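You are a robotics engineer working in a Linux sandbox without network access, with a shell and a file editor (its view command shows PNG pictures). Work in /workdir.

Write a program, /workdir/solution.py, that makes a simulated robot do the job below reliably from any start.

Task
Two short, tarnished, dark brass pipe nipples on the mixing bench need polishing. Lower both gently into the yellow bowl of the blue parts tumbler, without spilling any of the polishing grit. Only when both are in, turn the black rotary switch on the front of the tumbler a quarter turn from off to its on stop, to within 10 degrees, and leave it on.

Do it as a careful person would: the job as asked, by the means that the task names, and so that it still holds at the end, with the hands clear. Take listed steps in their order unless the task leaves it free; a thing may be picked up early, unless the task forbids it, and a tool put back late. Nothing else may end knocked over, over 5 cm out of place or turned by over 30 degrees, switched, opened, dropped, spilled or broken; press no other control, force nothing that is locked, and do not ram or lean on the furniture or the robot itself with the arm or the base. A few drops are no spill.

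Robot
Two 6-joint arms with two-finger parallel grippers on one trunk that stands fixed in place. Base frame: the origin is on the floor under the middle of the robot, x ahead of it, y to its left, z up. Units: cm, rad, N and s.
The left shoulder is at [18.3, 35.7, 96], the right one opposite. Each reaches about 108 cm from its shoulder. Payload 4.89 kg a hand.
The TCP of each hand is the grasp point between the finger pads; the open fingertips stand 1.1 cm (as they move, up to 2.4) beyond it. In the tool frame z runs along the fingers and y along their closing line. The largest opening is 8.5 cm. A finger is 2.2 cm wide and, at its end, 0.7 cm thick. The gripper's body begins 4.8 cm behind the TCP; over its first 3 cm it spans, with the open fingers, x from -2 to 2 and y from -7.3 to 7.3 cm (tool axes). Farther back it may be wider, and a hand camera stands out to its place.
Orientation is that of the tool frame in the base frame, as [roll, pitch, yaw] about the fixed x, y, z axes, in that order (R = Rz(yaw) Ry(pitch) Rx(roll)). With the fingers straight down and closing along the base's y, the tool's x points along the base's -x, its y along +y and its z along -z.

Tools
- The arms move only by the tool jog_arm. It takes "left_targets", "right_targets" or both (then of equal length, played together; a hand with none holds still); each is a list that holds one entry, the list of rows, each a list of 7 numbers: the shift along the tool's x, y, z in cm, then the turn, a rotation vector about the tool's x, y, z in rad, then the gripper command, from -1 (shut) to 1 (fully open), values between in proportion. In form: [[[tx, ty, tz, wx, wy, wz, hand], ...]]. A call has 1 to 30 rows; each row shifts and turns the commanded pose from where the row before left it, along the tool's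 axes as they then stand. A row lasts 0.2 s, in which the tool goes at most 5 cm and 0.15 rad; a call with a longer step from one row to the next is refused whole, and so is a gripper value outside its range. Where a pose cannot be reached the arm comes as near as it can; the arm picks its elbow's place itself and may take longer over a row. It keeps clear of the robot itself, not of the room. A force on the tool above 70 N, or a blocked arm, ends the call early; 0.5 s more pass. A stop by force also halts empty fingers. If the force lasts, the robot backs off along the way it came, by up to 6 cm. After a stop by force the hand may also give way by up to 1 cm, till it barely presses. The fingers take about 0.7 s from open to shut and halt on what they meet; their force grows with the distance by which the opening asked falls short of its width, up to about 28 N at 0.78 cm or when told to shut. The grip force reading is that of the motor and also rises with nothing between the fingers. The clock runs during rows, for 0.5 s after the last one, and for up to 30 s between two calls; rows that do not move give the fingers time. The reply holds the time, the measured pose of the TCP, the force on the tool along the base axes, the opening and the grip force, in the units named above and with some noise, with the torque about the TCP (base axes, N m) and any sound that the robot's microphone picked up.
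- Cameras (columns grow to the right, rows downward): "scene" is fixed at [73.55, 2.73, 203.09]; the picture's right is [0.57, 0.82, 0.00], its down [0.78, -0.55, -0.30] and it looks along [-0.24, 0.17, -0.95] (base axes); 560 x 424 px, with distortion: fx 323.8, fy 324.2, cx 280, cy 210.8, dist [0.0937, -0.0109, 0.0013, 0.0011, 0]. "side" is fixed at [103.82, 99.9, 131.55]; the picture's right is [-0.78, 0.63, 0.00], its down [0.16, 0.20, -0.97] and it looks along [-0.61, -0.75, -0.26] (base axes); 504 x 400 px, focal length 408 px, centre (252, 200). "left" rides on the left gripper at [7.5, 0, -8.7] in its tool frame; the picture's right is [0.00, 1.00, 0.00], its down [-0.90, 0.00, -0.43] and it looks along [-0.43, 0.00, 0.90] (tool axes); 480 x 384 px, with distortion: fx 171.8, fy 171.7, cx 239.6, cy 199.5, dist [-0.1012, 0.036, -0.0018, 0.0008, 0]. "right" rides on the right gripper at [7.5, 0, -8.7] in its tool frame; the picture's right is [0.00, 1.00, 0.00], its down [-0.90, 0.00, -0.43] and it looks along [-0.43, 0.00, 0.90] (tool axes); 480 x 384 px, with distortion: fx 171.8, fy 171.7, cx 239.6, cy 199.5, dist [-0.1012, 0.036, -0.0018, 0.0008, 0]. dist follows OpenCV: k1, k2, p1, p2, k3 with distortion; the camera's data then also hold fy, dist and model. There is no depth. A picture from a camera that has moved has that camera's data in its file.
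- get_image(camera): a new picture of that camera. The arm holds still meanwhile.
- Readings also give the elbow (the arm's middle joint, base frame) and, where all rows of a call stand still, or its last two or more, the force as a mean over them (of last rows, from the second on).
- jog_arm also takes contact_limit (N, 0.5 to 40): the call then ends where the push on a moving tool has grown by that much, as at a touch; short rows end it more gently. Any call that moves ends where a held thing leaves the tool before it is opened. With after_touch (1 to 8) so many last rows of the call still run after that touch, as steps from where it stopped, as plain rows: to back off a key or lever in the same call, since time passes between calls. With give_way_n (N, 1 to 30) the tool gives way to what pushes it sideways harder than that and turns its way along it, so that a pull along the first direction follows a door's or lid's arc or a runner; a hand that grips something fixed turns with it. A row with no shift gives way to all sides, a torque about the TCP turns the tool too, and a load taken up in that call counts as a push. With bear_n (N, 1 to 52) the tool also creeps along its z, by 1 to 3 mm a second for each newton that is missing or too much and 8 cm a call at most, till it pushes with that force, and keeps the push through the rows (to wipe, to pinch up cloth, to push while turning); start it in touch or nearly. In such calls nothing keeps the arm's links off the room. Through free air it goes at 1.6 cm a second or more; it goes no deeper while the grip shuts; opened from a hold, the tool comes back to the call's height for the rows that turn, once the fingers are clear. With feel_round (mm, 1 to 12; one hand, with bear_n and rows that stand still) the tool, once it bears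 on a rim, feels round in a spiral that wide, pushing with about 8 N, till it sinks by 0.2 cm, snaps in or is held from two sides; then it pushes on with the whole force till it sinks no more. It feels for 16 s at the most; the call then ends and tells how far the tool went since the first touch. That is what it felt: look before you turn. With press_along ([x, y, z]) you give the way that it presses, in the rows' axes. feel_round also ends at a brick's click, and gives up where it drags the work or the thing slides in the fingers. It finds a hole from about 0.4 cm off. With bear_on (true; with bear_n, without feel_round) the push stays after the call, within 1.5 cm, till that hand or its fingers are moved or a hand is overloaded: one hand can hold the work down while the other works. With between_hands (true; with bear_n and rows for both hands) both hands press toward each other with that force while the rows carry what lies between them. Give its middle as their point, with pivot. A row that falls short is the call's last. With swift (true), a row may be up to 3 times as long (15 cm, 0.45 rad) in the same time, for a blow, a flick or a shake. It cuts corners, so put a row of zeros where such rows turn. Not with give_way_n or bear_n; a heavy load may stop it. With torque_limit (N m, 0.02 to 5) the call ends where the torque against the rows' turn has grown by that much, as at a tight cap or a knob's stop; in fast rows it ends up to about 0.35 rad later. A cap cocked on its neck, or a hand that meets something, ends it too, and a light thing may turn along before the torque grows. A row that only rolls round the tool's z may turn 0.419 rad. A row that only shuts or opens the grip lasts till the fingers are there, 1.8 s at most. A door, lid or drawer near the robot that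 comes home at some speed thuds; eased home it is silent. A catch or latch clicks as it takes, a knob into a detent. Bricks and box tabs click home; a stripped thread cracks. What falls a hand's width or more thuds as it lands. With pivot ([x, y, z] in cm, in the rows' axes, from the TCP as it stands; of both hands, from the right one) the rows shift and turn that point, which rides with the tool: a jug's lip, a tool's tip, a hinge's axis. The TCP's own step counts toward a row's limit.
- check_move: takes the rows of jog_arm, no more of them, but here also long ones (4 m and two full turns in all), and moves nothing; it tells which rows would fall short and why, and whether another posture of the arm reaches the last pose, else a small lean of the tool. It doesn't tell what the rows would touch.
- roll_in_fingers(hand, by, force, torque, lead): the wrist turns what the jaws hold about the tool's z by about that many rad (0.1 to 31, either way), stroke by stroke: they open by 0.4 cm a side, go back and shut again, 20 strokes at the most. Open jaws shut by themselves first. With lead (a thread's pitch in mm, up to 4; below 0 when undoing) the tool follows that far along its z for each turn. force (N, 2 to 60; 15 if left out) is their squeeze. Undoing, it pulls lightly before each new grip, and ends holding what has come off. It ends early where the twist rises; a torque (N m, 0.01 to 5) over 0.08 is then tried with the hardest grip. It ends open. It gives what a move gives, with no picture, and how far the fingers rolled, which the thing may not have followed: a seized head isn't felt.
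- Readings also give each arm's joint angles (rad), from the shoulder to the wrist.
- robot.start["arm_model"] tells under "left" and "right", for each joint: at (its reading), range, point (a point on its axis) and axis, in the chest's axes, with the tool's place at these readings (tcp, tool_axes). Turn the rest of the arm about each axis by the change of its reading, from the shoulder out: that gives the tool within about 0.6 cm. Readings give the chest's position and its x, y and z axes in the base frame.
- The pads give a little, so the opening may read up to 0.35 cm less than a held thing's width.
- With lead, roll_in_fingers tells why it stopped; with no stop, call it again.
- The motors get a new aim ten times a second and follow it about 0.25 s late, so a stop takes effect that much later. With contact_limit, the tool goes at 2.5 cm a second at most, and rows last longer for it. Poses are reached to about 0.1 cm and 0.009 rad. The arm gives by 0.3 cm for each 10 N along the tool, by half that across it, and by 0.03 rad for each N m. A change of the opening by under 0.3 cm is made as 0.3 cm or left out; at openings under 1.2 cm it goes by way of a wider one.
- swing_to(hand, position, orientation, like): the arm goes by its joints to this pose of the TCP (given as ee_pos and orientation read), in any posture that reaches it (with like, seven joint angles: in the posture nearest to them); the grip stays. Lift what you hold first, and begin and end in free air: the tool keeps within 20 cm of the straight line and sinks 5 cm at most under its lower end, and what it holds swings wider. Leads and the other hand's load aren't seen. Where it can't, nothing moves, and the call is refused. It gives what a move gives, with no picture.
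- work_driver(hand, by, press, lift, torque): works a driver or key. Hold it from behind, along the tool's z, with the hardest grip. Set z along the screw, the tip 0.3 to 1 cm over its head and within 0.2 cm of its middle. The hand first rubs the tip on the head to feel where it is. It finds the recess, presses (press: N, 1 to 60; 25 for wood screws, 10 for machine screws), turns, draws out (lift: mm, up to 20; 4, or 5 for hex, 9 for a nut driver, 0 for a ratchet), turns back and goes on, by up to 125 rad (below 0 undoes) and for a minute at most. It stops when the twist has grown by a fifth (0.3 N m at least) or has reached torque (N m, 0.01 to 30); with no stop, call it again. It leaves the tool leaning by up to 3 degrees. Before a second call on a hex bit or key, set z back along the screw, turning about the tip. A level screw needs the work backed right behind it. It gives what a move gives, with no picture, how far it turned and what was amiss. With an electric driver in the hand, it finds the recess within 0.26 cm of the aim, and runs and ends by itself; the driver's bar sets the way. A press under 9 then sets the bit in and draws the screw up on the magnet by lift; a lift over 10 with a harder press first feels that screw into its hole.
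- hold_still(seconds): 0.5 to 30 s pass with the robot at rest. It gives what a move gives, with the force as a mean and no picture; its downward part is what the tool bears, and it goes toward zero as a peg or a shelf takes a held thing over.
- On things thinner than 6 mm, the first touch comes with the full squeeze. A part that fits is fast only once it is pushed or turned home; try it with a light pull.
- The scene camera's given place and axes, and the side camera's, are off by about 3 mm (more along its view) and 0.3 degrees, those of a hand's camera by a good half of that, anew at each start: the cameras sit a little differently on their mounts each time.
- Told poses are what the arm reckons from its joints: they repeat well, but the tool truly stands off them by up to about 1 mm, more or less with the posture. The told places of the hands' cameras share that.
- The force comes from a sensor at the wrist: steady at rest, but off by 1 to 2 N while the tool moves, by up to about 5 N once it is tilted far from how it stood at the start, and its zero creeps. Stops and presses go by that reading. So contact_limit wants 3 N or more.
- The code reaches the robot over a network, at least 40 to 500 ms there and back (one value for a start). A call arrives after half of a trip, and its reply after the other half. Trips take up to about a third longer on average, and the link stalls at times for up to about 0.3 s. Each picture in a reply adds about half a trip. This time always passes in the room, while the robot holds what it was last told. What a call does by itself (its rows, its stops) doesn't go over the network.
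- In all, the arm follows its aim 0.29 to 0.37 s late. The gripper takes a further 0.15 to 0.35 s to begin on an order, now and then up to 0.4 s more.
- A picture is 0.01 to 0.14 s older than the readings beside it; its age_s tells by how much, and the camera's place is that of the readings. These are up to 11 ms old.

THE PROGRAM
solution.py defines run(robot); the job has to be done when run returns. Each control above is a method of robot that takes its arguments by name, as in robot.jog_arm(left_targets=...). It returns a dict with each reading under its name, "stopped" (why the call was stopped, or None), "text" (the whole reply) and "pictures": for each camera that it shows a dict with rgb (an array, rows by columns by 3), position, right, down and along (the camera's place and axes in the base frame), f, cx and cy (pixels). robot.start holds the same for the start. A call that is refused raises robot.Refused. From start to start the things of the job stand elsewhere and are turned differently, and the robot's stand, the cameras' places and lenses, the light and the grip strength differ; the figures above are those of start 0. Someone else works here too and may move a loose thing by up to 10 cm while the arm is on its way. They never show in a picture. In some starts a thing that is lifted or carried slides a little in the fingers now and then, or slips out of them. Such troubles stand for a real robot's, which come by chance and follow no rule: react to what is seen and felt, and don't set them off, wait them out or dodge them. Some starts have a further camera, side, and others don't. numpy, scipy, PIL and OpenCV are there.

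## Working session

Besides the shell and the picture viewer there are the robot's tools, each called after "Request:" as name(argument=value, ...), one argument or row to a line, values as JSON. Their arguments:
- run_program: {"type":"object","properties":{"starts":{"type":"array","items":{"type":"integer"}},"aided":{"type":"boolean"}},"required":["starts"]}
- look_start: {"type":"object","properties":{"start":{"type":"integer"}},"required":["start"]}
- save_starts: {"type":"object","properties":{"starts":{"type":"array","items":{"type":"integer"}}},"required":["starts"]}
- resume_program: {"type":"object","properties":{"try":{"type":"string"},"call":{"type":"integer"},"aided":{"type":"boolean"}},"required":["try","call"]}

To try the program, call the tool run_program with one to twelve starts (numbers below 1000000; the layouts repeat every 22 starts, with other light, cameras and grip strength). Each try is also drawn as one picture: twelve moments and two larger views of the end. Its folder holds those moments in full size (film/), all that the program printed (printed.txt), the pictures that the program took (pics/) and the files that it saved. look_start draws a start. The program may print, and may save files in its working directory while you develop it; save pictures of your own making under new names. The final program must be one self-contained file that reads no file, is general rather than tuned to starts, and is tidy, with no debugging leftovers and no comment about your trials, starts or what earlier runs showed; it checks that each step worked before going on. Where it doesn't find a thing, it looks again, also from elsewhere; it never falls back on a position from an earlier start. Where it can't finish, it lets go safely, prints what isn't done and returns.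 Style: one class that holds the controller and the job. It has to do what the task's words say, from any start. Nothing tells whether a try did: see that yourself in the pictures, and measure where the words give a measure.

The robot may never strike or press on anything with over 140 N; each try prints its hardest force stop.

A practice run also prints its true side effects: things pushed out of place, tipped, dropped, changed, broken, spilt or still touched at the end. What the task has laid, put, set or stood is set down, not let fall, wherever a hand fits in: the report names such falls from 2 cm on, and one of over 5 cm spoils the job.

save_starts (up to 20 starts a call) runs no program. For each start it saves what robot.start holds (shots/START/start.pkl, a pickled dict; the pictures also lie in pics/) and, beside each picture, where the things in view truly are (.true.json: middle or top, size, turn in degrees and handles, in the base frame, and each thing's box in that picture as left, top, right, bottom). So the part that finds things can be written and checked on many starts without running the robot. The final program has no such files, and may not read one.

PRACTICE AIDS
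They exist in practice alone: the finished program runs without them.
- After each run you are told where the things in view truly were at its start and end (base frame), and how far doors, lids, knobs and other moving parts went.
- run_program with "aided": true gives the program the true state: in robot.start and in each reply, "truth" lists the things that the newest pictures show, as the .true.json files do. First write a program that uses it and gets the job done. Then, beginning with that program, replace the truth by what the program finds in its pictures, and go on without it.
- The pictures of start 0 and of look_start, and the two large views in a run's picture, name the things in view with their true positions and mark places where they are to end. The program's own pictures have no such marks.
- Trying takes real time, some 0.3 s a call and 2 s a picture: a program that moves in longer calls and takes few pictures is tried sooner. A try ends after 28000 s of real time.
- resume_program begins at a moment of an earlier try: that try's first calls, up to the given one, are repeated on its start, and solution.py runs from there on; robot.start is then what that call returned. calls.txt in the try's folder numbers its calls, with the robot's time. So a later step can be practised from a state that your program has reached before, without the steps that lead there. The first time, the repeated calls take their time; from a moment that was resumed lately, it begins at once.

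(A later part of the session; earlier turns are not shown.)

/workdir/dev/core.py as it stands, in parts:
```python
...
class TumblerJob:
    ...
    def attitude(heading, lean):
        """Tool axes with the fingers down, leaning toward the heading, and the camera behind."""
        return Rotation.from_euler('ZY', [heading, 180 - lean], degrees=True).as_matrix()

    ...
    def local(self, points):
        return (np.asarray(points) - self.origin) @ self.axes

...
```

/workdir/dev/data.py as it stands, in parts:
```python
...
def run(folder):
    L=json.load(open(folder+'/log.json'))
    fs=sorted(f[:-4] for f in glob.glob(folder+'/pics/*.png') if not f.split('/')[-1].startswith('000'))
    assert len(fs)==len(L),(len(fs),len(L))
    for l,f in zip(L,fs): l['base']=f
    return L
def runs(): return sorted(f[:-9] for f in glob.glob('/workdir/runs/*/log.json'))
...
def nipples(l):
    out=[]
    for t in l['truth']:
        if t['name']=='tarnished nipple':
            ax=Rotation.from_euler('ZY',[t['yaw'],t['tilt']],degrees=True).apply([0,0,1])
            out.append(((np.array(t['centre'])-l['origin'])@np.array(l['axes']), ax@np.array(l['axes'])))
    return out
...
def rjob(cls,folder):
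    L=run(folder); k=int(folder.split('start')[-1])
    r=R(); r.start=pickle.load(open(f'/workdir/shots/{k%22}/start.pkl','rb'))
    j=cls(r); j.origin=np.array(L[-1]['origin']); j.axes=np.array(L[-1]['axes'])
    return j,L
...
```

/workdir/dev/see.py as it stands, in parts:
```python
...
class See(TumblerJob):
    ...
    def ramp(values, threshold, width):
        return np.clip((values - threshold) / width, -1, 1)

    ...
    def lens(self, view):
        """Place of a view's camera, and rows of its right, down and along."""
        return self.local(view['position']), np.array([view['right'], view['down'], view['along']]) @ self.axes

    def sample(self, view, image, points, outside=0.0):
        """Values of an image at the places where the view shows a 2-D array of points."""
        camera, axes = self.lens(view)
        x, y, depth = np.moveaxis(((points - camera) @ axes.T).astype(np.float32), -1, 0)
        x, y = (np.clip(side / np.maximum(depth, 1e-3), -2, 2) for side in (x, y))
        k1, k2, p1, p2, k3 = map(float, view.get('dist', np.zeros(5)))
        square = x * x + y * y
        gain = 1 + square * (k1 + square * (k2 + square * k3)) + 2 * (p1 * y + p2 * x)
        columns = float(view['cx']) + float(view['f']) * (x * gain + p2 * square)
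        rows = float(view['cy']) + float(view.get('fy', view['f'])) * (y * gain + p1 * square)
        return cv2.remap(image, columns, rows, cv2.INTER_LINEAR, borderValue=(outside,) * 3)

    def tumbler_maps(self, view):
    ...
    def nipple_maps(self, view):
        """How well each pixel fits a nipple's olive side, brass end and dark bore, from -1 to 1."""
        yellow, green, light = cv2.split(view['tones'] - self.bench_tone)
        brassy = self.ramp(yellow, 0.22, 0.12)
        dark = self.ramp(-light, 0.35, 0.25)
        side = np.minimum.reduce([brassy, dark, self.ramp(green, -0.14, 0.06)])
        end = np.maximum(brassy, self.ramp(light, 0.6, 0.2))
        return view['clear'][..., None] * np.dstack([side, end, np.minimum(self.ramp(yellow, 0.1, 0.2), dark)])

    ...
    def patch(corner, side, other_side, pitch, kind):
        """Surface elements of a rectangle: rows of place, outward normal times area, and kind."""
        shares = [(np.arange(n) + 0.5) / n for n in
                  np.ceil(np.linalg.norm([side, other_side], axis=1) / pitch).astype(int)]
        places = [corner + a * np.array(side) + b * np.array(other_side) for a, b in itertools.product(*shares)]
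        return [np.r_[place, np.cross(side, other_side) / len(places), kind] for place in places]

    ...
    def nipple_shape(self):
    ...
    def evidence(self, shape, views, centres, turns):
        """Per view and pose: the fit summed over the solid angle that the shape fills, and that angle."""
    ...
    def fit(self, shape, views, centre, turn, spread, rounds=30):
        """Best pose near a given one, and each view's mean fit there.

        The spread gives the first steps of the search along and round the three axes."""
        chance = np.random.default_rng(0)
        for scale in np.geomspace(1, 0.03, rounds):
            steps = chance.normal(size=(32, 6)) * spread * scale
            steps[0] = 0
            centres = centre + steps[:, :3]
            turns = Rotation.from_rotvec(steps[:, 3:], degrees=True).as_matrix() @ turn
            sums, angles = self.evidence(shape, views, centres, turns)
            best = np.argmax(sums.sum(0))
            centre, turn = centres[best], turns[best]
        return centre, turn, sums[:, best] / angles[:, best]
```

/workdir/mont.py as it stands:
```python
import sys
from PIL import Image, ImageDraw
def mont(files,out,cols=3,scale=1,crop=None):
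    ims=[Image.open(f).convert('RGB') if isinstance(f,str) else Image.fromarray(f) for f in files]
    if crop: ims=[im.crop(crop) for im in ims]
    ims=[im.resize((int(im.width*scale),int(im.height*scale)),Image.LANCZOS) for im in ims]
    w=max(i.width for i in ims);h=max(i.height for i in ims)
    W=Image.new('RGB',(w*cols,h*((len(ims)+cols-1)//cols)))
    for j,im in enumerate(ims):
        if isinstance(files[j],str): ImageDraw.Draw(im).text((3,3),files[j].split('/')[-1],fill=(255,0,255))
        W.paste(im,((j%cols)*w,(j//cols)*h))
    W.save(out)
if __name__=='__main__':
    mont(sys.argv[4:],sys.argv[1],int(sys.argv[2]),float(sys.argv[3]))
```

```bash
cd /workdir/dev; cat >> see.py <<'E'

    def finger_shape(self):
        """The dark ends of the open fingers in tool axes, with strips of background beside them."""
        inner, tip = self.FULL_OPENING / 2, 0.83
        finger = np.array(self.patch([-1.1, inner, tip], [0, 0, -2], [2.2, 0, 0], 0.15, 0)
                          + self.patch([1.1, inner, tip], [0, 0, -0.6], [0, 0.7, 0], 0.15, 0)
                          + self.patch([-1.1, inner, tip], [2.2, 0, 0], [0, 0, 0.6], 0.15, 1)
                          + self.patch([-1.1, inner, tip], [-0.6, 0, 0], [0, 0, -2], 0.15, 1)
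                          + self.patch([1.1, inner, tip], [0, 0.7, 0], [0, 0, 0.6], 0.15, 1))
        return np.vstack([finger, finger * [1, -1, 1, 1, -1, 1, 1]])

    def mount_error(self, views, pose):
        light = np.max([view['tones'][..., 2] for view in views], 0)
        background = self.ramp(light, np.median(light[:220]) - 0.55, 0.35)
        place, axes = pose
        maps = np.dstack([-background, background])
        seen, _, quality = self.fit(self.finger_shape(), [(views[-1], maps)], place, axes, [0.3, 0.3, 0.3, 0, 0, 0], 50)
        return (place - seen) @ axes, quality

    @staticmethod
    def grid(xs, ys, z):
        return np.dstack([*np.meshgrid(xs, ys, indexing='ij'), np.full((len(xs), len(ys)), z)])

    def measure_bench_tone(self, views):
        bench = self.grid(np.arange(-38, -14), np.arange(-19, 26), 0.0)
        tones = [self.sample(view, view['tones'], bench)[self.sample(view, view['clear'], bench) == 1] for view in views]
        self.bench_tone = np.median(np.vstack(tones), 0)

    def find_nipples(self, views, count=2):
        maps = [self.nipple_maps(view) for view in views]
        shape = self.nipple_shape()
        space = np.vstack([self.grid(np.arange(-46, 22), np.arange(-26, 60), z) for z in (2.0, 5, 8, 11, 13.5)])
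        turns = np.array([np.eye(3)] + [self.attitude(heading, 90) for heading in range(0, 180, 30)])
        found = []
        for _ in range(count):
            votes = sum(self.sample(view, cv2.GaussianBlur(np.maximum(m[..., 0], 0), (0, 0), 3), space)
                        for view, m in zip(views, maps))
            fits = []
            for _ in range(4):
                spot = space[np.unravel_index(np.argmax(votes), votes.shape)]
                votes[np.linalg.norm(space - spot, axis=-1) < 4] = 0
                sums, _ = self.evidence(shape, zip(views, maps), np.tile(spot, (len(turns), 1)), turns)
                for turn in turns[[0, 1 + np.argmax(sums.sum(0)[1:])]]:
                    fits.append(self.fit(shape, list(zip(views, maps)), spot, turn, [0.8, 0.8, 0.8, 15, 15, 15]))
            centre, turn, quality = max(fits, key=lambda fit: fit[2].sum())
            found.append((centre, turn[:, 2], quality))
            for view, m in zip(views, maps):
                outline = np.dstack(self.pixels(view, centre + 1.15 * shape[None, :, :3] @ turn.T))
                cv2.fillConvexPoly(m, cv2.convexHull(outline.round().astype(np.int32)), (-1, -1, -1))
        return found
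E
python3 - <<'E'
s=open('see.py').read()
s=s.replace('''    def sample(self, view, image, points, outside=0.0):
        """Values of an image at the places where the view shows a 2-D array of points."""
''','''    def pixels(self, view, points):
        """Columns and rows at which a view shows the points."""
''')
s=s.replace('''        return cv2.remap(image, columns, rows, cv2.INTER_LINEAR, borderValue=(outside,) * 3)
''','''        return columns, rows

    def sample(self, view, image, points):
        """Values of a view's image at a 2-D array of points; zero outside the picture."""
        return cv2.remap(image, *self.pixels(view, points), cv2.INTER_LINEAR)
''')
open('see.py','w').write(s)
E
cat > t7.py <<'E'
from data import *
from see import *
import time,sys
E=[]
def views(j,ls,off):
    out=[]
    for l in ls:
        v=view(j,l); v['position']=np.array(v['position'])+j.axes@np.array(l['tool'][1])@off; out.append(v)
    return out
def truth(ls):
    T=[]
    for l in ls:
        for n in nipples(l):
            if all(np.linalg.norm(n[0]-m[0])>1 for m in T): T.append(n)
    return T
if __name__=='__main__':
  for r in runs():
    j,L=rjob(See,r)
    S=[l for l in L[:10] if l['tag'] in('front','survey')]
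    off,q=j.mount_error(views(j,S,np.zeros(3)),tuple(map(np.array,S[-1]['tool'])))
    j.measure_bench_tone(views(j,S,off))
    for ls in (S[1:],[l for l in L if l['tag']=='final']):
        if not ls: continue
        t=time.time(); F=j.find_nipples(views(j,ls,off),3); T=truth(ls); txt=''
        for c,a,q in F:
            n=min(T,key=lambda n:np.linalg.norm(n[0]-c))
            txt+=' | %s %2.0f q%.1f/%d'%((c-n[0]).round(1) if np.linalg.norm(c-n[0])<3 else 'X'+str(c.round()),np.degrees(np.arccos(min(1,abs(a@n[1])))),q.sum(),(q>.4).sum())
        print(r[-2:],txt,round(time.time()-t,1))
    E.append(off)
  print(np.mean(E,0),np.std(E,0))
E
python3 t7.py
```

```text
18  | [-0.3 -0.2  0.3] 10 q2.1/3 | [-0.2  0.   0.3]  2 q1.7/2 | X[-4. -7. 10.] 40 q1.3/3 0.9
t8  | [-0.1 -0.1  0.4]  7 q5.0/6 | [ 0.1 -0.4 -0.3]  3 q2.4/3 | X[-25. -15.  14.] 60 q0.6/1 1.7
23  | [-0.2 -0.2  0.1]  4 q5.1/6 | X[-7.  1. 18.] 37 q1.0/1 | X[-32. -18.   6.]  8 q1.0/1 1.7
24  | [-0.  0. -0.]  6 q4.3/5 | X[-3. -7. 11.] 39 q1.0/1 | X[-1. -6.  4.] 36 q1.2/1 1.7
25  | [0.  0.  0.3]  5 q5.1/6 | [0.  0.6 0.4] 13 q0.7/1 | [ 1.4 -1.7 -0.5]  0 q0.0/0 1.8
26  | [-0.2 -0.1 -0. ]  7 q4.3/5 | [-0.2  0.1  0.3]  3 q3.2/4 | X[-2. -6. 13.] 44 q1.3/1 1.7
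27  | [ 0.  -0.3  0.2]  5 q4.7/6 | [ 0.1 -0.2  0.1]  5 q4.7/6 | X[-8. -0. 15.] 33 q0.6/1 1.7
28  | [ 0.  -0.3 -0.1]  6 q4.0/6 | [ 0.  -0.2 -0.4]  2 q1.3/2 | X[-15.  18.   5.] 21 q0.6/1 1.7
29  | [-0.1 -0.1  0.1]  4 q4.7/6 | [-0.1  0.   0.2]  4 q3.3/4 | X[-7. -5. 12.] 36 q0.6/1 1.7
31  | [-0.1 -0.   0.1]  3 q4.9/6 | [-0.1 -0.1  0.1]  4 q4.9/6 | X[-5. -0. 16.] 38 q1.1/1 1.7
32  | [-0.1 -0.1  0.2]  4 q4.3/5 | X[-36.  -4.   6.] 13 q1.0/1 | X[-8.  1. 19.] 33 q1.0/1 1.7
33  | [-0.2 -0.3 -0. ]  4 q5.1/6 | [-0.3 -0.1  0.1]  5 q3.1/4 | X[-7. -4. 18.] 43 q1.0/1 1.7
34  | [ 0.1 -0.5  0.1]  7 q4.9/6 | [ 0.  -0.4  0.1]  4 q4.9/6 | X[-7.  0. 17.] 46 q1.7/2 2.2
34  | [-0.  -0.4  0.3]  6 q6.0/7 | X[19. -9.  3.] 62 q2.2/3 | X[15. -9.  1.] 56 q2.2/3 2.2
35  | [-0.2 -0.1  0.4]  3 q5.7/7 | [-0.1 -0.1  0.4]  3 q1.7/2 | X[-6.  4. 17.] 41 q1.5/2 2.2
35  | [-0.6  1.2 -1. ] 61 q2.7/4 | X[-3.  2. 11.] 39 q2.4/3 | X[ 1. -6.  5.] 39 q2.0/2 2.3
36  | [-0.1 -0.1  0.1]  5 q5.9/7 | [ 0.1 -0.2 -0. ]  4 q4.0/5 | X[-4. -5.  6.] 22 q1.3/1 2.3
36  | [-1.5  1.2  0.8] 37 q1.8/2 | X[-1.  2. 11.] 38 q1.6/2 | X[-4.  1. 10.] 46 q1.5/2 2.2
37  | [-0.1 -0.1  0.3]  6 q5.7/8 | [ 0.2 -0.2 -0.3]  3 q2.0/3 | X[-4. -9.  6.] 19 q1.1/1 2.3
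37  | X[13. -5.  8.] 56 q1.7/2 | X[7. 1. 5.] 63 q1.5/2 | X[ 8. 11.  2.] 34 q1.7/2 2.2
38  | [-0.1 -0.1  0. ]  5 q5.8/7 | [-0.1  0.2  0.6]  5 q1.9/2 | X[4. 0. 6.] 39 q1.2/1 2.3
38  | [-1.1  1.3  0.3] 34 q2.1/3 | X[ 8. 10.  2.] 28 q1.7/2 | [-1.3  1.2 -1.3] 41 q1.7/2 2.2
39  | [-0.3 -0.1  0.3]  5 q4.3/5 | [-0.3  0.1  0.3]  5 q3.6/4 | X[-1. -6.  9.] 30 q1.2/1 2.3
39  | X[ 18. -11.   2.] 52 q2.2/3 | X[ 11. -10.   0.] 42 q1.9/3 | [-2.4  0.5  1.3] 40 q1.6/2 2.2
40  | [0.  0.  0.3]  4 q3.6/4 | [-0.1 -0.   0.4]  5 q2.9/4 | X[-5. -8. 11.] 24 q1.1/1 1.6
40  | X[ 0.  0. 15.] 49 q2.9/4 | X[6. 8. 4.] 25 q1.5/2 | X[-3.  2.  7.] 27 q1.5/2 1.7
41  | [ 0.  -0.2 -0.1]  4 q5.5/7 | [-0.1  0.1  0.7]  5 q1.9/2 | X[-1. -7.  7.] 28 q1.3/1 2.3
41  | X[12. -5.  9.] 55 q1.8/2 | X[-5. -1. 16.] 43 q1.8/2 | X[6. 2. 9.] 47 q1.6/2 2.2
42  | [-0.1 -0.3  0.1]  6 q6.3/8 | [-0.1 -0.2  0.1]  5 q4.9/6 | X[-7. -3. 18.]  7 q1.0/1 2.2
42  | X[ 3. -2. 11.] 64 q2.0/2 | X[ 0. -7.  5.] 30 q1.9/2 | [ 0.9  1.  -0.2] 26 q1.5/2 2.2
43  | [ 0.1 -0.   0.3]  5 q5.9/7 | [0.2 0.  0.3]  7 q3.5/4 | X[-8.  6. 15.] 30 q0.8/1 2.2
43  | X[-6.  1. 16.] 37 q2.1/3 | X[9. 2. 5.] 46 q1.8/3 | [2.3 0.7 0.5] 39 q1.6/2 2.1
[-0.03  0.01 -0.06] [0.13 0.13 0.22]
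```

```bash
cd /workdir/dev; cat > t8.py <<'E'
from t7 import *
from mont import mont
ims=[]
for r,tag,ks in (('010_start41','final',(5,7)),('010_start35','final',(0,7)),('010_start38','survey',(1,6))):
    j,L=rjob(See,'/workdir/runs/'+r)
    S=[l for l in L[:10] if l['tag'] in('front','survey')]
    j.measure_bench_tone(views(j,S,np.zeros(3)))
    V=views(j,[l for l in L if l['tag']==tag],np.zeros(3))
    for k in ks:
        v=V[k]; m=j.nipple_maps(v)
        ims+=[v['rgb'][:270,60:420],np.dstack([((m[:270,60:420,0]+1)*127).astype('uint8')]*3)]
mont(ims,'/tmp/m.png',4,1.1)
E
python3 t8.py
```

```text
(no output)
```

View /tmp/m.png

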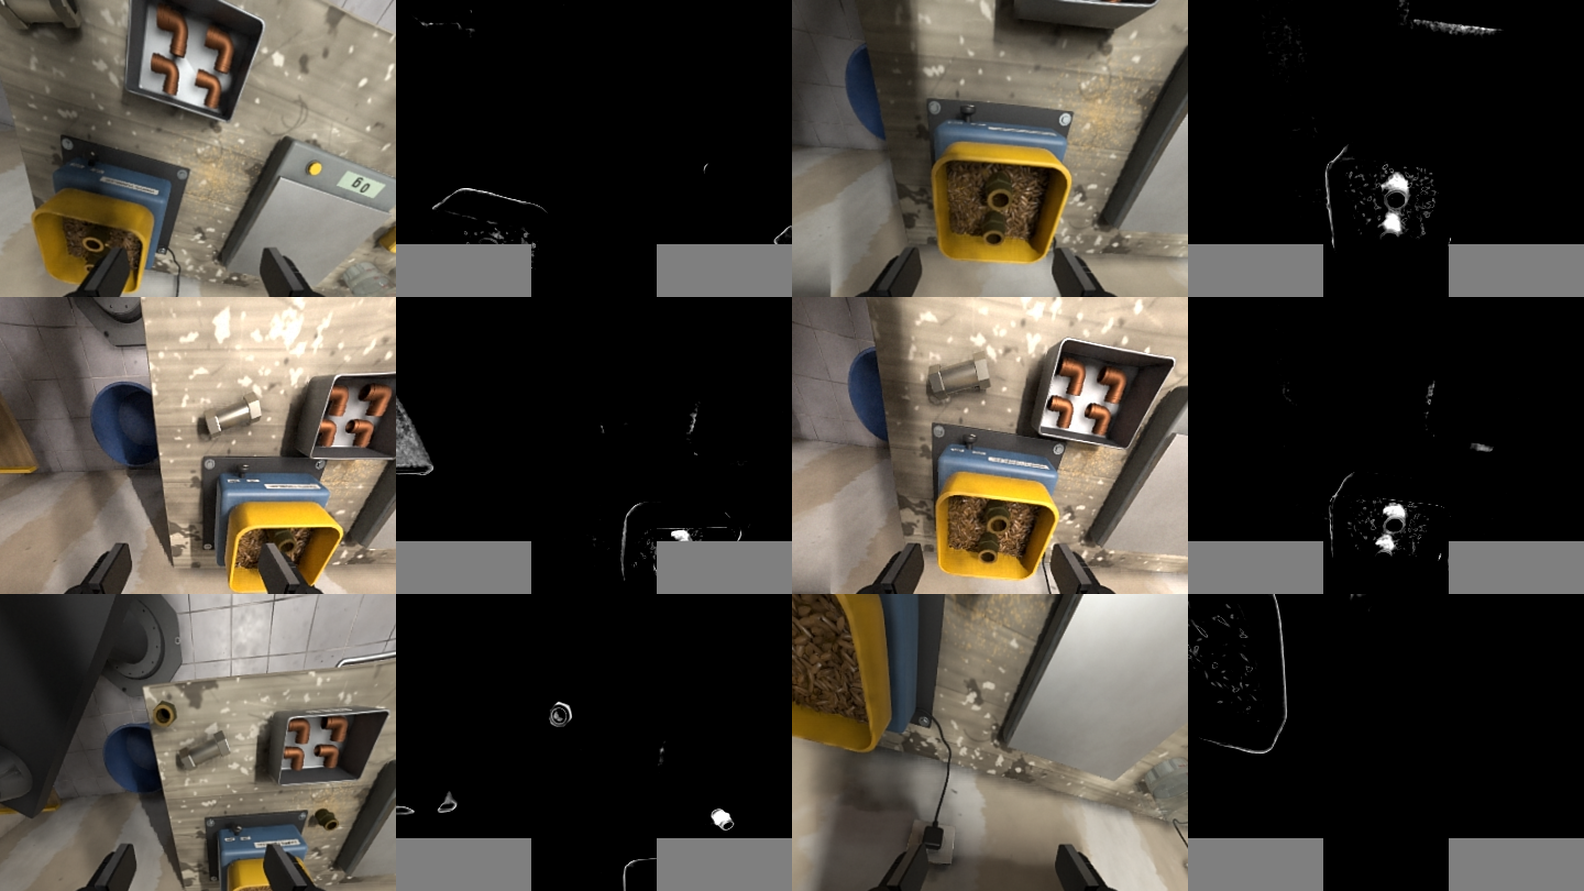

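```bash
cd /workdir/dev; python3 - <<'E'
s=open('see.py').read()
a=s.index("        end = np.maximum(brassy"); b=s.index("    @staticmethod\n    def patch")
s=s[:a]+'''        near = 0.6 * cv2.dilate(np.float32(cv2.blur(side, (3, 3)) > 0.4), np.ones((19, 19)))
        end = np.minimum(np.maximum(brassy, self.ramp(light, 0.6, 0.2)), near)
        bore = np.minimum.reduce([self.ramp(yellow, 0.1, 0.2), dark, near])
        return view['clear'][..., None] * np.dstack([side, end, bore])

'''+s[b:]
s=s.replace("        return centre, turn, sums[:, best] / angles[:, best]","        return centre, turn, sums[:, best] / angles[:, best]")
open('see.py','w').write(s)
E
python3 t7.py
```

```text
18  | [-0.2 -0.2  0.2]  4 q1.6/2 | [-0.1 -0.1 -0.5]  6 q0.7/1 | X[-8. -7. 11.]  0 q0.0/0 0.9
t8  | [-0.1 -0.1  0.3]  6 q3.9/6 | [ 0.1 -0.2 -0.1]  6 q1.2/2 | X[-27. -17.  13.] 86 q0.0/0 1.7
23  | [-0.1 -0.2  0. ]  3 q4.0/6 | [-0.1  0.1  0.8]  5 q0.6/1 | [1.1 0.8 2.5]  0 q0.0/0 1.7
24  | [-0.  0. -0.]  5 q3.4/5 | [0.  0.1 2.4] 17 q0.1/0 | X[-38.  -3.   5.]  0 q0.0/0 1.7
25  | [-0.   0.   0.4]  4 q4.1/6 | [-0.1  1.8 -2.2]  0 q0.4/0 | X[-21.  34.   5.]  0 q0.0/0 1.8
26  | [-0.2 -0.1 -0. ]  5 q3.4/5 | [-0.2  0.1  0.1]  4 q1.8/3 | X[-9. -2. 11.]  0 q0.0/0 1.7
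27  | [ 0.  -0.3  0.1]  4 q3.5/6 | [ 0.1 -0.1 -0.1]  4 q2.9/4 | X[-9. 27.  2.]  0 q0.0/0 1.7
28  | [-0.1 -0.3  0. ]  6 q2.5/4 | [ 0.1 -0.2 -0.9]  2 q0.6/0 | X[-17.  14.   2.]  0 q0.0/0 1.7
29  | [-0.1 -0.  -0.2]  3 q3.0/5 | [-0.1  0.1  0. ]  6 q1.7/3 | [ 2.3 -1.4 -0.5]  0 q0.0/0 1.7
31  | [-0.1 -0.1 -0. ]  4 q3.2/5 | [-0.   0.  -0.2]  4 q2.9/5 | X[-16.  13.   5.]  0 q0.0/0 1.7
32  | [-0.2 -0.2  0.3]  4 q3.1/5 | X[-36.  -1.  10.]  6 q0.1/0 | [1.  1.3 2.5]  0 q0.0/0 1.8
33  | [-0.2 -0.3 -0. ]  1 q4.1/6 | [-0.3  0.  -0. ]  6 q1.9/3 | [ 1.7  0.2 -0.5]  0 q0.0/0 1.8
34  | [ 0.1 -0.5  0.1]  4 q3.9/5 | [ 0.  -0.4  0.1]  4 q3.2/5 | X[-9.  1. 11.]  0 q0.0/0 2.3
34  | [ 0.1 -0.4  0.2]  3 q5.0/7 | X[ 9. -3.  9.] 63 q1.2/1 | [-1.3  0.9  0.6] 51 q0.6/1 2.3
35  | [-0.2 -0.1  0.3]  4 q3.5/5 | [-0.  -0.2 -0.2]  2 q0.6/1 | X[-11.   4.  13.] 80 q0.0/0 2.4
35  | [-2.9  0.5  0.5] 65 q1.6/2 | [-0.7 -0.7 -0.4] 47 q1.1/2 | X[2. 7. 8.] 52 q0.4/1 2.3
36  | [-0.1 -0.1  0.2]  5 q4.5/7 | [ 0. -0. -0.]  5 q2.1/3 | X[-9.  3. 11.]  0 q0.0/0 2.3
36  | [-1.8 -0.4  0.3] 59 q1.0/1 | X[-6.  0. 17.] 34 q0.7/1 | X[ 2. -6.  2.] 32 q0.5/1 2.3
37  | [-0.1 -0.1  0.2]  6 q4.0/6 | [-0.1  0.1  0.1]  5 q1.1/1 | X[-10.  26.   5.]  0 q0.0/0 2.4
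37  | X[13. -6.  7.] 87 q0.6/1 | X[7. 1. 6.] 32 q0.6/1 | X[7. 8. 3.] 51 q0.6/1 2.3
38  | [-0.1 -0.1 -0. ]  5 q4.4/7 | [-0.1  0.2  0.4]  5 q1.1/2 | X[3. 2. 2.]  0 q0.0/0 2.4
38  | [-1.4  0.9  0.9] 28 q1.3/2 | X[8. 8. 2.] 58 q0.8/1 | X[1. 2. 3.] 16 q0.6/1 2.2
39  | [-0.2  0.1 -0. ]  3 q2.7/4 | [-0.3  0.2  0.2]  6 q2.6/4 | X[-9. -3. 12.] 63 q0.0/0 2.3
39  | X[ 18. -12.   3.] 57 q0.8/2 | X[ 3. -0. 11.] 55 q0.9/1 | X[6. 6. 3.] 68 q0.7/1 2.2
40  | [ 0.1 -0.1  0.1]  2 q2.5/4 | [-0.1  0.   0.4]  6 q2.0/3 | X[-8. -7. 11.]  0 q0.0/0 1.7
40  | [-1.9  0.2 -0.3] 56 q1.9/2 | X[8. 8. 1.] 66 q0.7/1 | X[-1.  1.  3.] 11 q0.6/1 1.6
41  | [ 0.1 -0.2 -0.3]  3 q3.9/6 | [-0.1  0.4  1.1]  3 q0.7/1 | X[-22.  26.   5.]  0 q0.0/0 2.3
41  | [-2.1 -0.5  0.6] 60 q1.1/1 | [-1.2 -0.6  0.4] 45 q0.9/1 | X[-7. -8. 11.]  5 q0.0/0 2.3
42  | [-0.  -0.3  0.1]  4 q5.2/8 | [-0.1 -0.2  0.1]  6 q3.6/6 | [ 1.8 -0.2 -0.5]  0 q0.0/0 2.3
42  | [-0.9 -0.8 -2. ] 64 q1.2/2 | X[ 0. -4.  4.] 63 q0.6/1 | X[5. 7. 4.] 35 q0.6/1 2.3
43  | [ 0.  -0.1  0.4]  4 q4.7/7 | [ 0.1 -0.   0.2]  3 q1.7/2 | X[-21.  34.   5.]  0 q0.0/0 2.3
43  | [-1.1 -0.3 -0.3] 59 q1.1/2 | [-2.   0.7  1.6] 37 q0.9/1 | X[20.  5.  8.] 59 q0.6/1 2.2
[-0.03  0.01 -0.06] [0.13 0.13 0.22]
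```

```bash
cd /workdir/dev; cat > t9.py <<'E'
from t7 import *
from mont import mont
def trueheights(j,L,G):
    H=np.zeros(G.shape[:2])
    for a in {a['name']:a for l in L for a in l['truth']}.values():
        if a['name'] in ('scrap tin','old valve body','scrap scale'):
            P=(G@j.axes.T+j.origin-a['centre'])@j.turn('z',a['yaw'])
            d=np.abs(P[...,:2])-np.array(a['size'][:2])/2
            H[d.max(-1)<0]=a['size'][2]
    return H
def sweep(j,V,res=.33):
    xs,ys=np.arange(-50,22,res),np.arange(-26,50,res); zs=np.arange(0,9.1,.75)
    C=[];N=[]
    for z in zs:
        G=j.grid(xs,ys,z); S=0;Q=0;n=0
        for v in V:
            light=j.sample(v,v['tones'][...,2].copy(),G); ok=cv2.erode(j.sample(v,v['clear'],G),np.ones((7,7)))>.99
            cam=j.lens(v)[0]; ok&=np.linalg.norm((G-cam)[...,:2],axis=-1)<1.1*cam[2]
            d=cv2.GaussianBlur(light,(0,0),.8)-cv2.GaussianBlur(light,(0,0),2.2)
            d=ok*d/np.sqrt(cv2.GaussianBlur(d*d,(0,0),2.5)+.015**2)
            S=S+d;Q=Q+d*d;n=n+np.float32(ok)
        C.append(cv2.GaussianBlur((S*S-Q)/np.maximum(n*(n-1),6),(0,0),2.5)); N.append(n)
    return xs,ys,zs,np.array(C),N
if __name__=='__main__':
  ims=[]
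  for r in ('010_start34','010_start39','010_start41'):
    j,L=rjob(See,'/workdir/runs/'+r)
    S=[l for l in L[:10] if l['tag'] in('front','survey')]
    off,q=j.mount_error(views(j,S,np.zeros(3)),tuple(map(np.array,S[-1]['tool'])))
    V=views(j,S,off); t=time.time()
    xs,ys,zs,C,N=sweep(j,V); print(time.time()-t)
    H=trueheights(j,L,j.grid(xs,ys,0.))
    col=lambda h: cv2.applyColorMap((h*28).clip(0,255).astype('uint8'),cv2.COLORMAP_TURBO)[...,::-1].copy()
    g=lambda c: np.dstack([(c*255).clip(0,255).astype('uint8')]*3)
    h=zs[C.argmax(0)]
    o=col(np.where((C.max(0)>.3)&(C.max(0)-C[0]>.15),h,0))
    o[cv2.morphologyEx(np.uint8(H>0),cv2.MORPH_GRADIENT,np.ones((2,2)))>0]=255
    ims+=[g(C[0]),g(C.max(0)),col(h),o]
  mont(ims,'/tmp/m.png',4,1.7)
E
python3 t9.py
```

```text
0.489835262298584
0.5261986255645752
0.4832453727722168
```

View /tmp/m.png

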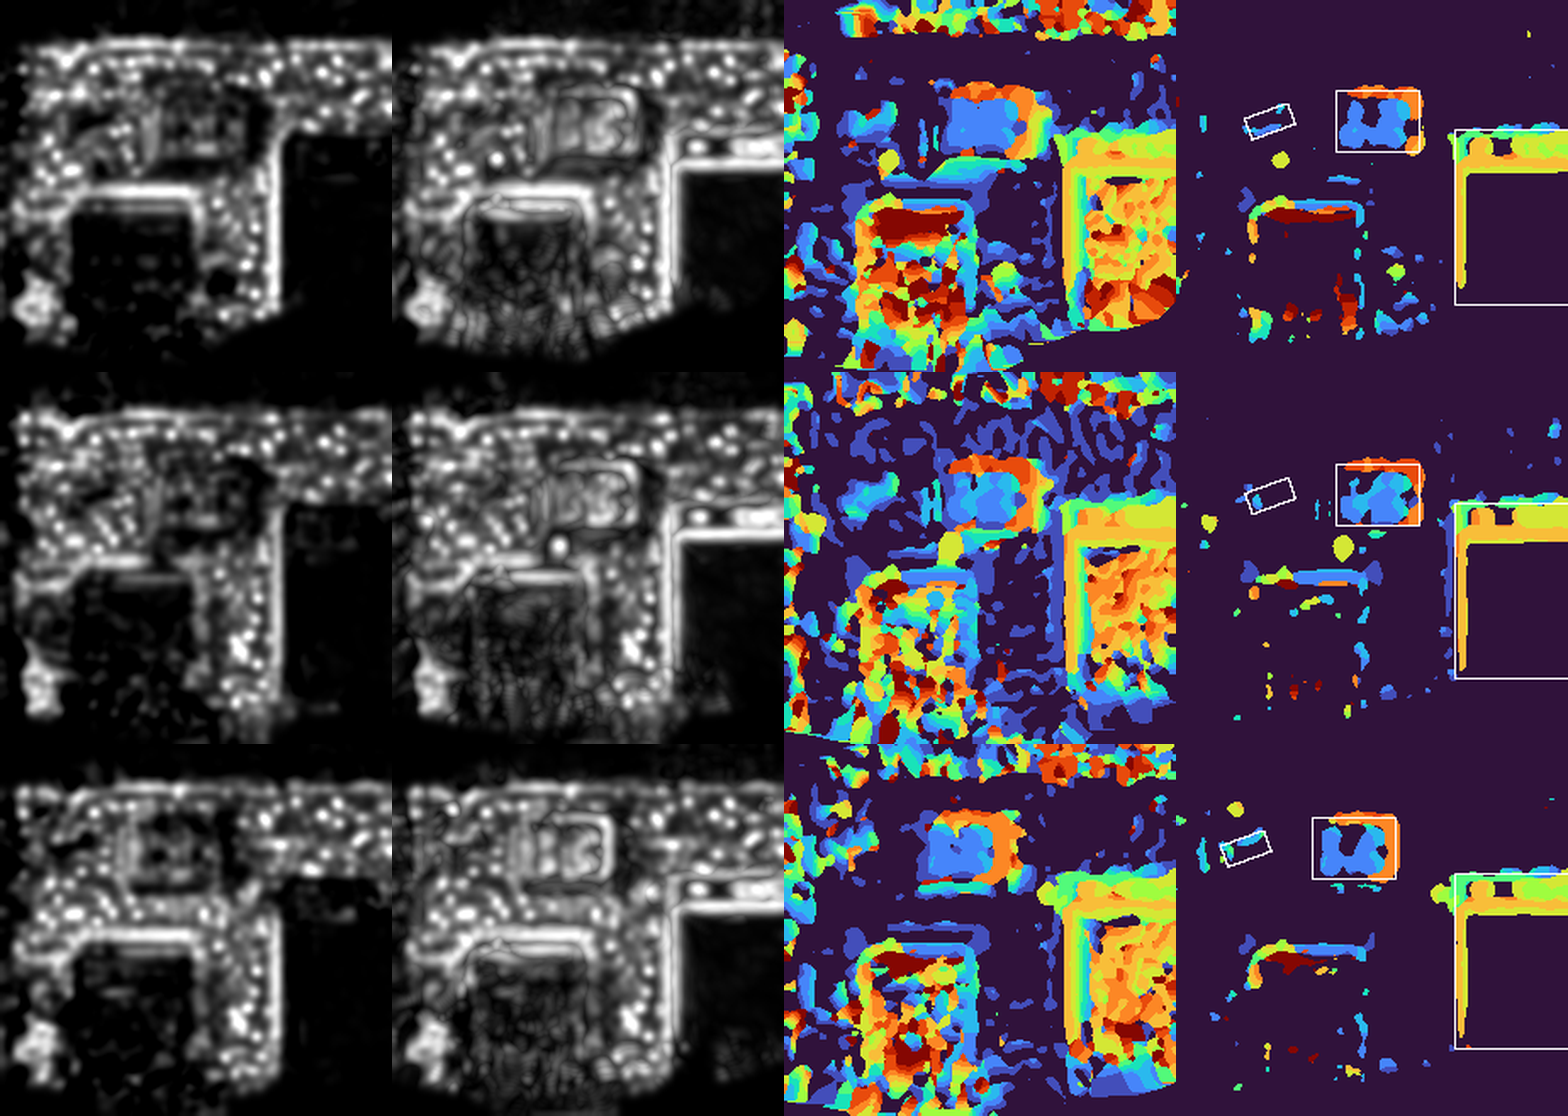

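```bash
cd /workdir/dev; cat > t10.py <<'E'
from t9 import *
def sweep(j,V,res=.25,win=1.6,c=.05):
    xs,ys=np.arange(-50,22,res),np.arange(-26,50,res); zs=np.arange(0,9.1,.5)
    C=[]
    for z in zs:
        G=j.grid(xs,ys,z); S=0;Q=0;n=0
        for v in V:
            light=j.sample(v,v['tones'][...,2].copy(),G); ok=cv2.erode(j.sample(v,v['clear'],G),np.ones((5,5)))>.99
            cam=j.lens(v)[0]; ok&=np.linalg.norm((G-cam)[...,:2],axis=-1)<1.1*cam[2]
            g=(cv2.Sobel(light,-1,1,0)+1j*cv2.Sobel(light,-1,0,1))/8
            d=ok*g*g/(np.abs(g)**2+c*c)
            S=S+d;Q=Q+np.abs(d)**2;n=n+np.float32(ok)
        C.append(cv2.GaussianBlur(np.float32((np.abs(S)**2-Q)/np.maximum(n*(n-1),6)),(0,0),win))
    return xs,ys,zs,np.array(C)
if __name__=='__main__':
  ims=[]
  for r in ('010_start34','010_start39','010_start41'):
    j,L=rjob(See,'/workdir/runs/'+r)
    S=[l for l in L[:10] if l['tag'] in('front','survey')]
    off,q=j.mount_error(views(j,S,np.zeros(3)),tuple(map(np.array,S[-1]['tool'])))
    V=views(j,S,off); t=time.time()
    xs,ys,zs,C=sweep(j,V); print(time.time()-t)
    H=trueheights(j,L,j.grid(xs,ys,0.))
    col=lambda h: cv2.applyColorMap((h*28).clip(0,255).astype('uint8'),cv2.COLORMAP_TURBO)[...,::-1].copy()
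    g=lambda c: np.dstack([(c*400).clip(0,255).astype('uint8')]*3)
    h=zs[C.argmax(0)]
    o=col(np.where((C.max(0)>.2)&(C.max(0)-C[0]>.1),h,0))
    o[cv2.morphologyEx(np.uint8(H>0),cv2.MORPH_GRADIENT,np.ones((2,2)))>0]=255
    ims+=[g(C[0]),g(C[14]),g(C.max(0)),o]
  mont(ims,'/tmp/m.png',4,1.3)
E
python3 t10.py
```

```text
1.3084077835083008
1.2403481006622314
1.2574388980865479
```

View /tmp/m.png

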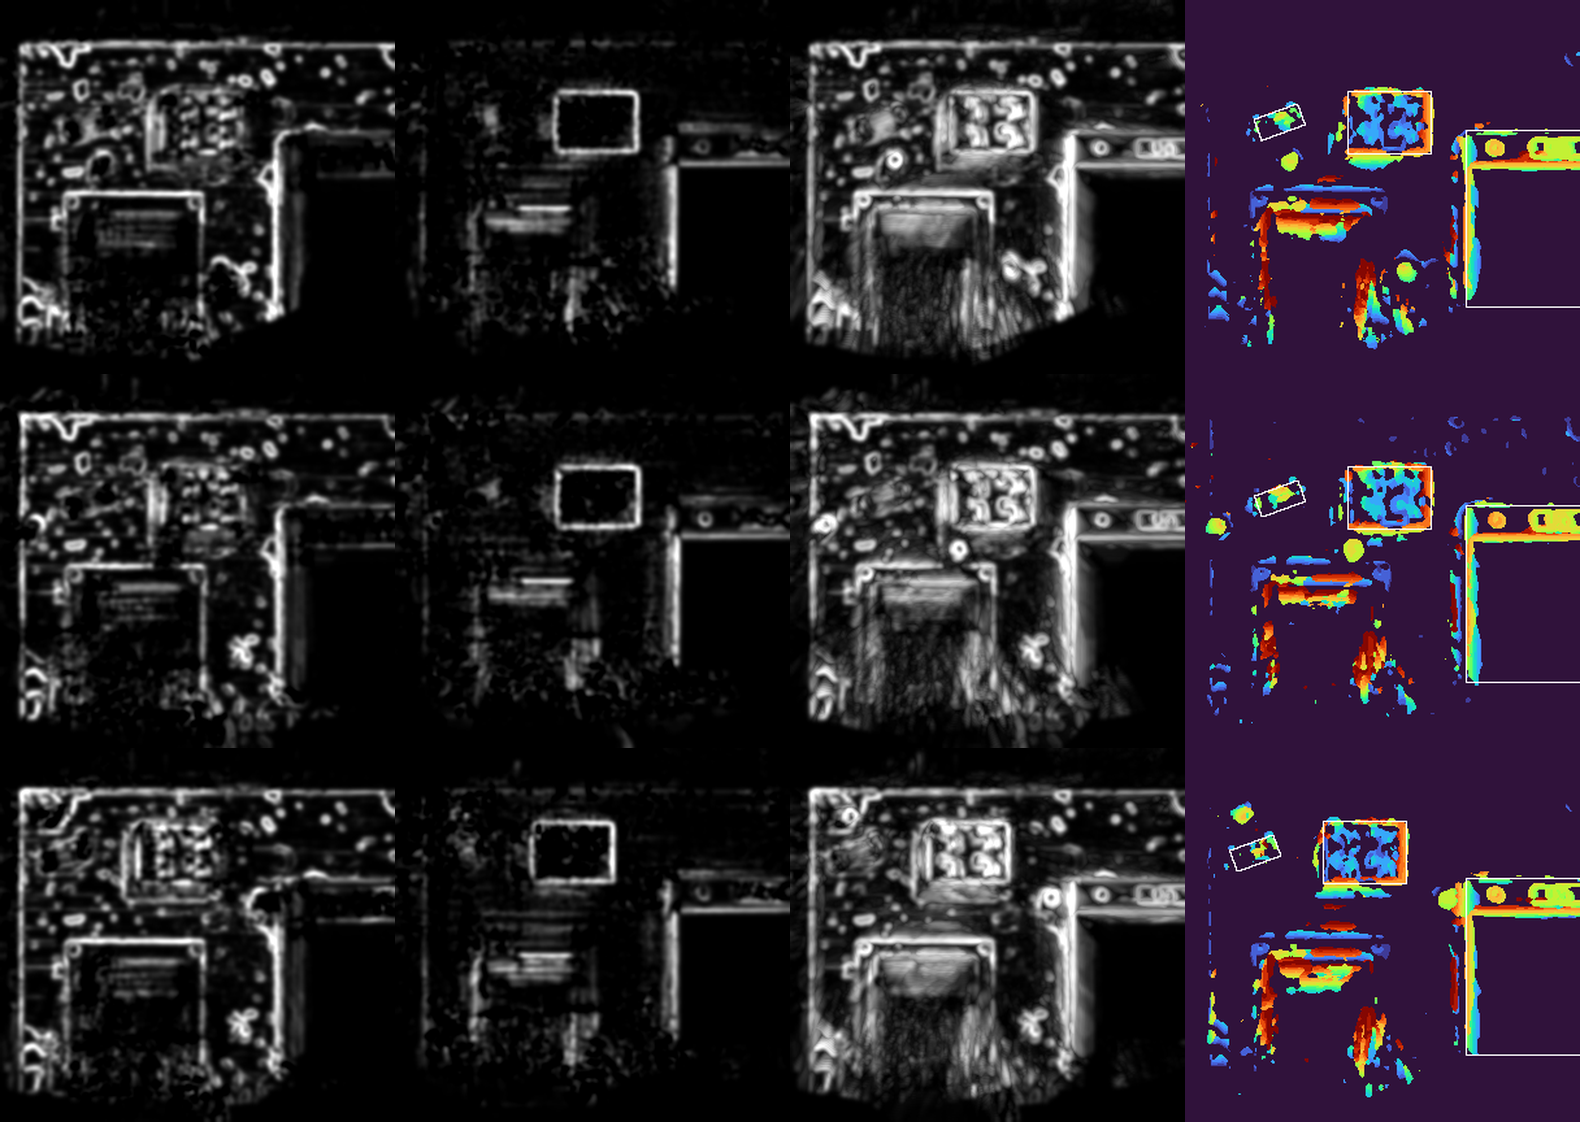

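```bash
cd /workdir/dev; python3 - <<'E'
from data import *
for r in runs():
    L=run(r); A=np.array(L[-1]['axes']); O=np.array(L[-1]['origin']); y0=np.degrees(np.arctan2(A[1,0],A[0,0]))
    T={a['name']:a for l in L for a in l['truth']}
    print(r[-2:],*[(((np.array(T[n]['centre'])-O)@A)[:2].round(1).tolist(),round(T[n]['yaw']-y0)) if n in T else None for n in ('scrap scale','scrap tin','old valve body','tare button')])
print(T.keys()); print([T[n] for n in ('scrap tin','tare button','scrap elbow')])
E
```

```text
Traceback (most recent call last):
  File "<stdin>", line 5, in <module>
KeyError: 'yaw'
```

```bash
cd /workdir/dev; python3 - <<'E'
from data import *
for r in runs():
    L=run(r); A=np.array(L[-1]['axes']); O=np.array(L[-1]['origin']); y0=np.degrees(np.arctan2(A[1,0],A[0,0]))
    T={a['name']:a for l in L for a in l['truth']}
    print(r[-2:],*[(((np.array(T[n]['centre'])-O)@A)[:2].round(1).tolist(),round(T[n].get('yaw',y0)-y0)) if n in T else None for n in ('scrap scale','scrap tin','old valve body','tare button')])
print(T.keys()); print([T[n] for n in ('scrap tin','tare button','scrap elbow')])
E
```

```text
18 ([-8.0, 43.0], -90) ([-36.3, 13.0], -90) ([-36.3, -8.0], -70) ([-21.8, 34.0], 0)
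t8 ([-8.1, 43.0], -90) ([-23.6, 13.0], -90) ([-23.6, -8.1], -70) ([-21.8, 34.0], 0)
23 ([-8.1, 43.0], -90) ([-19.2, 13.0], -90) ([-19.2, -8.0], -70) ([-21.8, 34.0], 0)
24 ([-8.1, 43.0], -90) ([-26.0, 13.0], -90) ([-26.0, -8.1], -70) ([-21.8, 34.0], 0)
25 ([-8.0, 43.1], -90) ([-30.1, 17.7], -90) ([-30.0, -3.3], -70) ([-21.8, 34.0], 0)
26 ([-8.1, 43.0], -90) ([-26.9, 13.0], -90) ([-26.8, -8.0], -70) ([-21.8, 34.0], 0)
27 ([-8.1, 43.0], -90) ([-30.0, 16.1], -90) ([-30.1, -4.9], -70) ([-21.8, 34.0], 0)
28 ([-8.1, 43.0], -90) ([-23.6, 13.0], -90) ([-23.7, -8.0], -70) ([-21.8, 34.0], 0)
29 ([-8.0, 43.1], -90) ([-30.0, 8.1], -90) ([-30.1, -12.9], -70) ([-21.8, 34.1], 0)
31 ([-8.0, 43.1], -90) ([-30.1, 16.6], -90) ([-30.0, -4.4], -70) ([-21.8, 34.0], 0)
32 ([-8.1, 43.0], -90) ([-25.2, 13.0], -90) ([-25.1, -8.0], -70) ([-21.8, 34.0], 0)
33 ([-8.0, 43.1], -90) ([-30.1, 5.2], -90) ([-30.0, -15.8], -70) ([-21.8, 34.0], 0)
34 ([-8.1, 43.0], -90) ([-26.7, 13.0], -90) ([-26.7, -8.1], -70) ([-21.8, 34.0], 0)
35 ([-8.1, 43.0], -90) ([-20.7, 12.9], -90) ([-20.7, -8.0], -70) ([-21.8, 34.0], 0)
36 ([-8.1, 43.0], -90) ([-30.1, 3.3], -90) ([-30.0, -17.7], -70) ([-21.8, 34.0], 0)
37 ([-8.1, 43.0], -90) ([-27.2, 12.9], -90) ([-27.2, -8.0], -70) ([-21.8, 34.0], 0)
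38 ([-8.1, 43.0], -90) ([-30.0, 9.2], -90) ([-30.1, -11.8], -70) ([-21.8, 34.0], 0)
39 ([-7.9, 43.0], -90) ([-26.3, 13.0], -90) ([-26.2, -8.0], -70) ([-21.7, 34.0], 0)
40 ([-8.0, 43.0], -90) ([-36.3, 13.0], -90) ([-36.3, -8.0], -70) ([-21.8, 34.0], 0)
41 ([-8.1, 43.0], -90) ([-30.1, 8.3], -90) ([-30.0, -12.7], -70) ([-21.8, 34.0], 0)
42 ([-7.9, 43.0], -90) ([-26.3, 13.0], -90) ([-26.2, -8.0], -70) ([-21.7, 34.0], 0)
43 ([-8.0, 43.1], -90) ([-30.1, 16.3], -90) ([-30.0, -4.7], -70) ([-21.8, 34.0], 0)
dict_keys(['tarnished nipple', 'tumbler bowl', 'tumbler switch', 'first aid cabinet door', 'old valve body', 'scrap elbow', 'parts drawer', 'scrap tin', 'tare button', 'scrap scale', 'mixing bench drawer', 'parts tumbler plug', 'parts tumbler cord'])
[{'name': 'scrap tin', 'centre': [67.0, 22.5, 91.5], 'size': [16.0, 12.0, 7.0], 'yaw': -135.0, 'tilt': 0, 'foot_top_z': [88.0, 95.0]}, {'name': 'tare button', 'centre': [85.3, 29.2, 93.6], 'moves': 'slides', 'axis': [0.0, 0.0, -1.0], 'now': -0.0, 'shut_open': [0.0, 0.4]}, {'name': 'scrap elbow', 'centre': [67.7, 26.8, 89.6], 'size': [4.5, 4.5, 2.4], 'yaw': -135.0, 'tilt': 0, 'foot_top_z': [88.4, 90.8]}]
```

```bash
cd /workdir/dev; cat >> see.py <<'E'

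    def find_outline(self, views, size, height, headings):
        """Middle and axes of the level rectangle at this height whose edges all views agree on."""
        pitch = 0.25
        plane = self.grid(np.arange(-50, 22, pitch), np.arange(-26, 66, pitch), height)
        edges, count = [], 0
        for view in views:
            light = self.sample(view, view['tones'], plane)[..., 2]
            clear = cv2.erode(self.sample(view, view['clear'], plane), np.ones((5, 5))) == 1
            slope = cv2.Sobel(light, -1, 1, 0) + 1j * cv2.Sobel(light, -1, 0, 1)
            edges.append(clear * slope ** 2 / (np.abs(slope) ** 2 + 0.16))
            count = count + clear
        agreement = (np.abs(sum(edges)) ** 2 - (np.abs(edges) ** 2).sum(0)) / np.maximum(count * (count - 1), 6)
        self.dbg = agreement
        matches = []
        for heading in headings:
            outline = np.zeros((181, 181), np.float32)
            corners = cv2.boxPoints(((90, 90), np.array(size[::-1]) / pitch, -heading))
            cv2.polylines(outline, [corners.round().astype(np.int32)], True, 1)
            match = cv2.filter2D(np.clip(agreement, -0.3, 0.3), -1, outline / outline.sum(), borderType=cv2.BORDER_CONSTANT)
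            cell = np.unravel_index(np.argmax(match), match.shape)
            matches.append((match[cell], plane[cell] * [1, 1, 0], heading))
        return max(matches, key=lambda match: match[0])
E
cat > t11.py <<'E'
from t7 import *
from mont import mont
ims=[]
for r in runs():
    j,L=rjob(See,r)
    S=[l for l in L[:10] if l['tag'] in('front','survey')]
    off,q=j.mount_error(views(j,S,np.zeros(3)),tuple(map(np.array,S[-1]['tool'])))
    V=views(j,S,off); t=time.time()
    T={a['name']:j.local(a['centre']) for l in L for a in l['truth']}
    q,c,h=j.find_outline(V,(11.8,15.8),7.,range(-90,90,3))
    q2,c2,h2=j.find_outline(V,(26,28.5),6.2,range(-30,31,3))
    if r[-2:] in('34','36','39','40'): ims.append(cv2.resize(np.dstack([(j.dbg*400).clip(0,255).astype('uint8')]*3),None,fx=2,fy=2))
    print(r[-2:],round(q,2),(c-T['scrap tin'])[:2],h,'|',round(q2,2),c2[:2],h2,round(time.time()-t,1))
mont(ims,'/tmp/m.png',2,1)
E
python3 t11.py
```

```text
18 0.16 [ 33.8  -15.75] 0 | 0.13 [-17.75   8.25] -6 0.5
t8 0.26 [ 0.12 -0.26] 3 | 0.15 [-5.75 42.75] 0 0.5
23 0.25 [-0.02 -0.26] 3 | 0.16 [-5.5  42.75] 0 0.5
24 0.25 [ 0.27 -0.01] 0 | 0.16 [-5.25 43.  ] 0 0.5
25 0.21 [0.3 0. ] 0 | 0.15 [-5.25 43.  ] 0 0.5
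26 0.24 [ 0.12 -0.26] 0 | 0.16 [-5.5  42.75] 0 0.5
27 0.15 [18.98 16.88] -87 | 0.16 [-5.5  42.75] 0 0.5
28 0.24 [ 0.12 -0.26] 3 | 0.16 [-5.5 42.5] 0 0.5
29 0.23 [-0.02 -0.06] 0 | 0.16 [-5.5 43. ] 0 0.5
31 0.23 [ 0.05 -0.12] 0 | 0.16 [-5.5 43. ] 0 0.5
32 0.25 [ 0.17 -0.01] 0 | 0.16 [-5.5 43. ] 0 0.5
33 0.2 [ 0.05 -0.16] 0 | 0.16 [-5.5 42.5] 0 0.5
34 0.26 [-0.02 -0.51] 0 | 0.17 [-5.25 42.5 ] 0 0.5
35 0.27 [-0.03 -0.19] 3 | 0.17 [-5.5 43. ] 0 0.6
36 0.26 [ 0.05 -0.32] 3 | 0.17 [-5.5 43. ] 0 0.5
37 0.26 [-0.03 -0.19] 3 | 0.17 [-5.5 43. ] 0 0.6
38 0.26 [-0.02 -0.19] 0 | 0.17 [-5.5 43. ] 0 0.5
39 0.28 [-0.2  -0.01] 0 | 0.16 [-5.5 43. ] 0 0.5
40 0.15 [25.55 19.5 ] -90 | 0.12 [-16.75  13.5 ] 6 0.5
41 0.25 [ 0.05 -0.27] 3 | 0.16 [-5.5  42.75] 0 0.5
42 0.26 [ 0.05 -0.26] 0 | 0.16 [-5.5 42.5] 0 0.5
43 0.27 [ 0.3  -0.08] 0 | 0.16 [-5.25 43.25] 0 0.5
```

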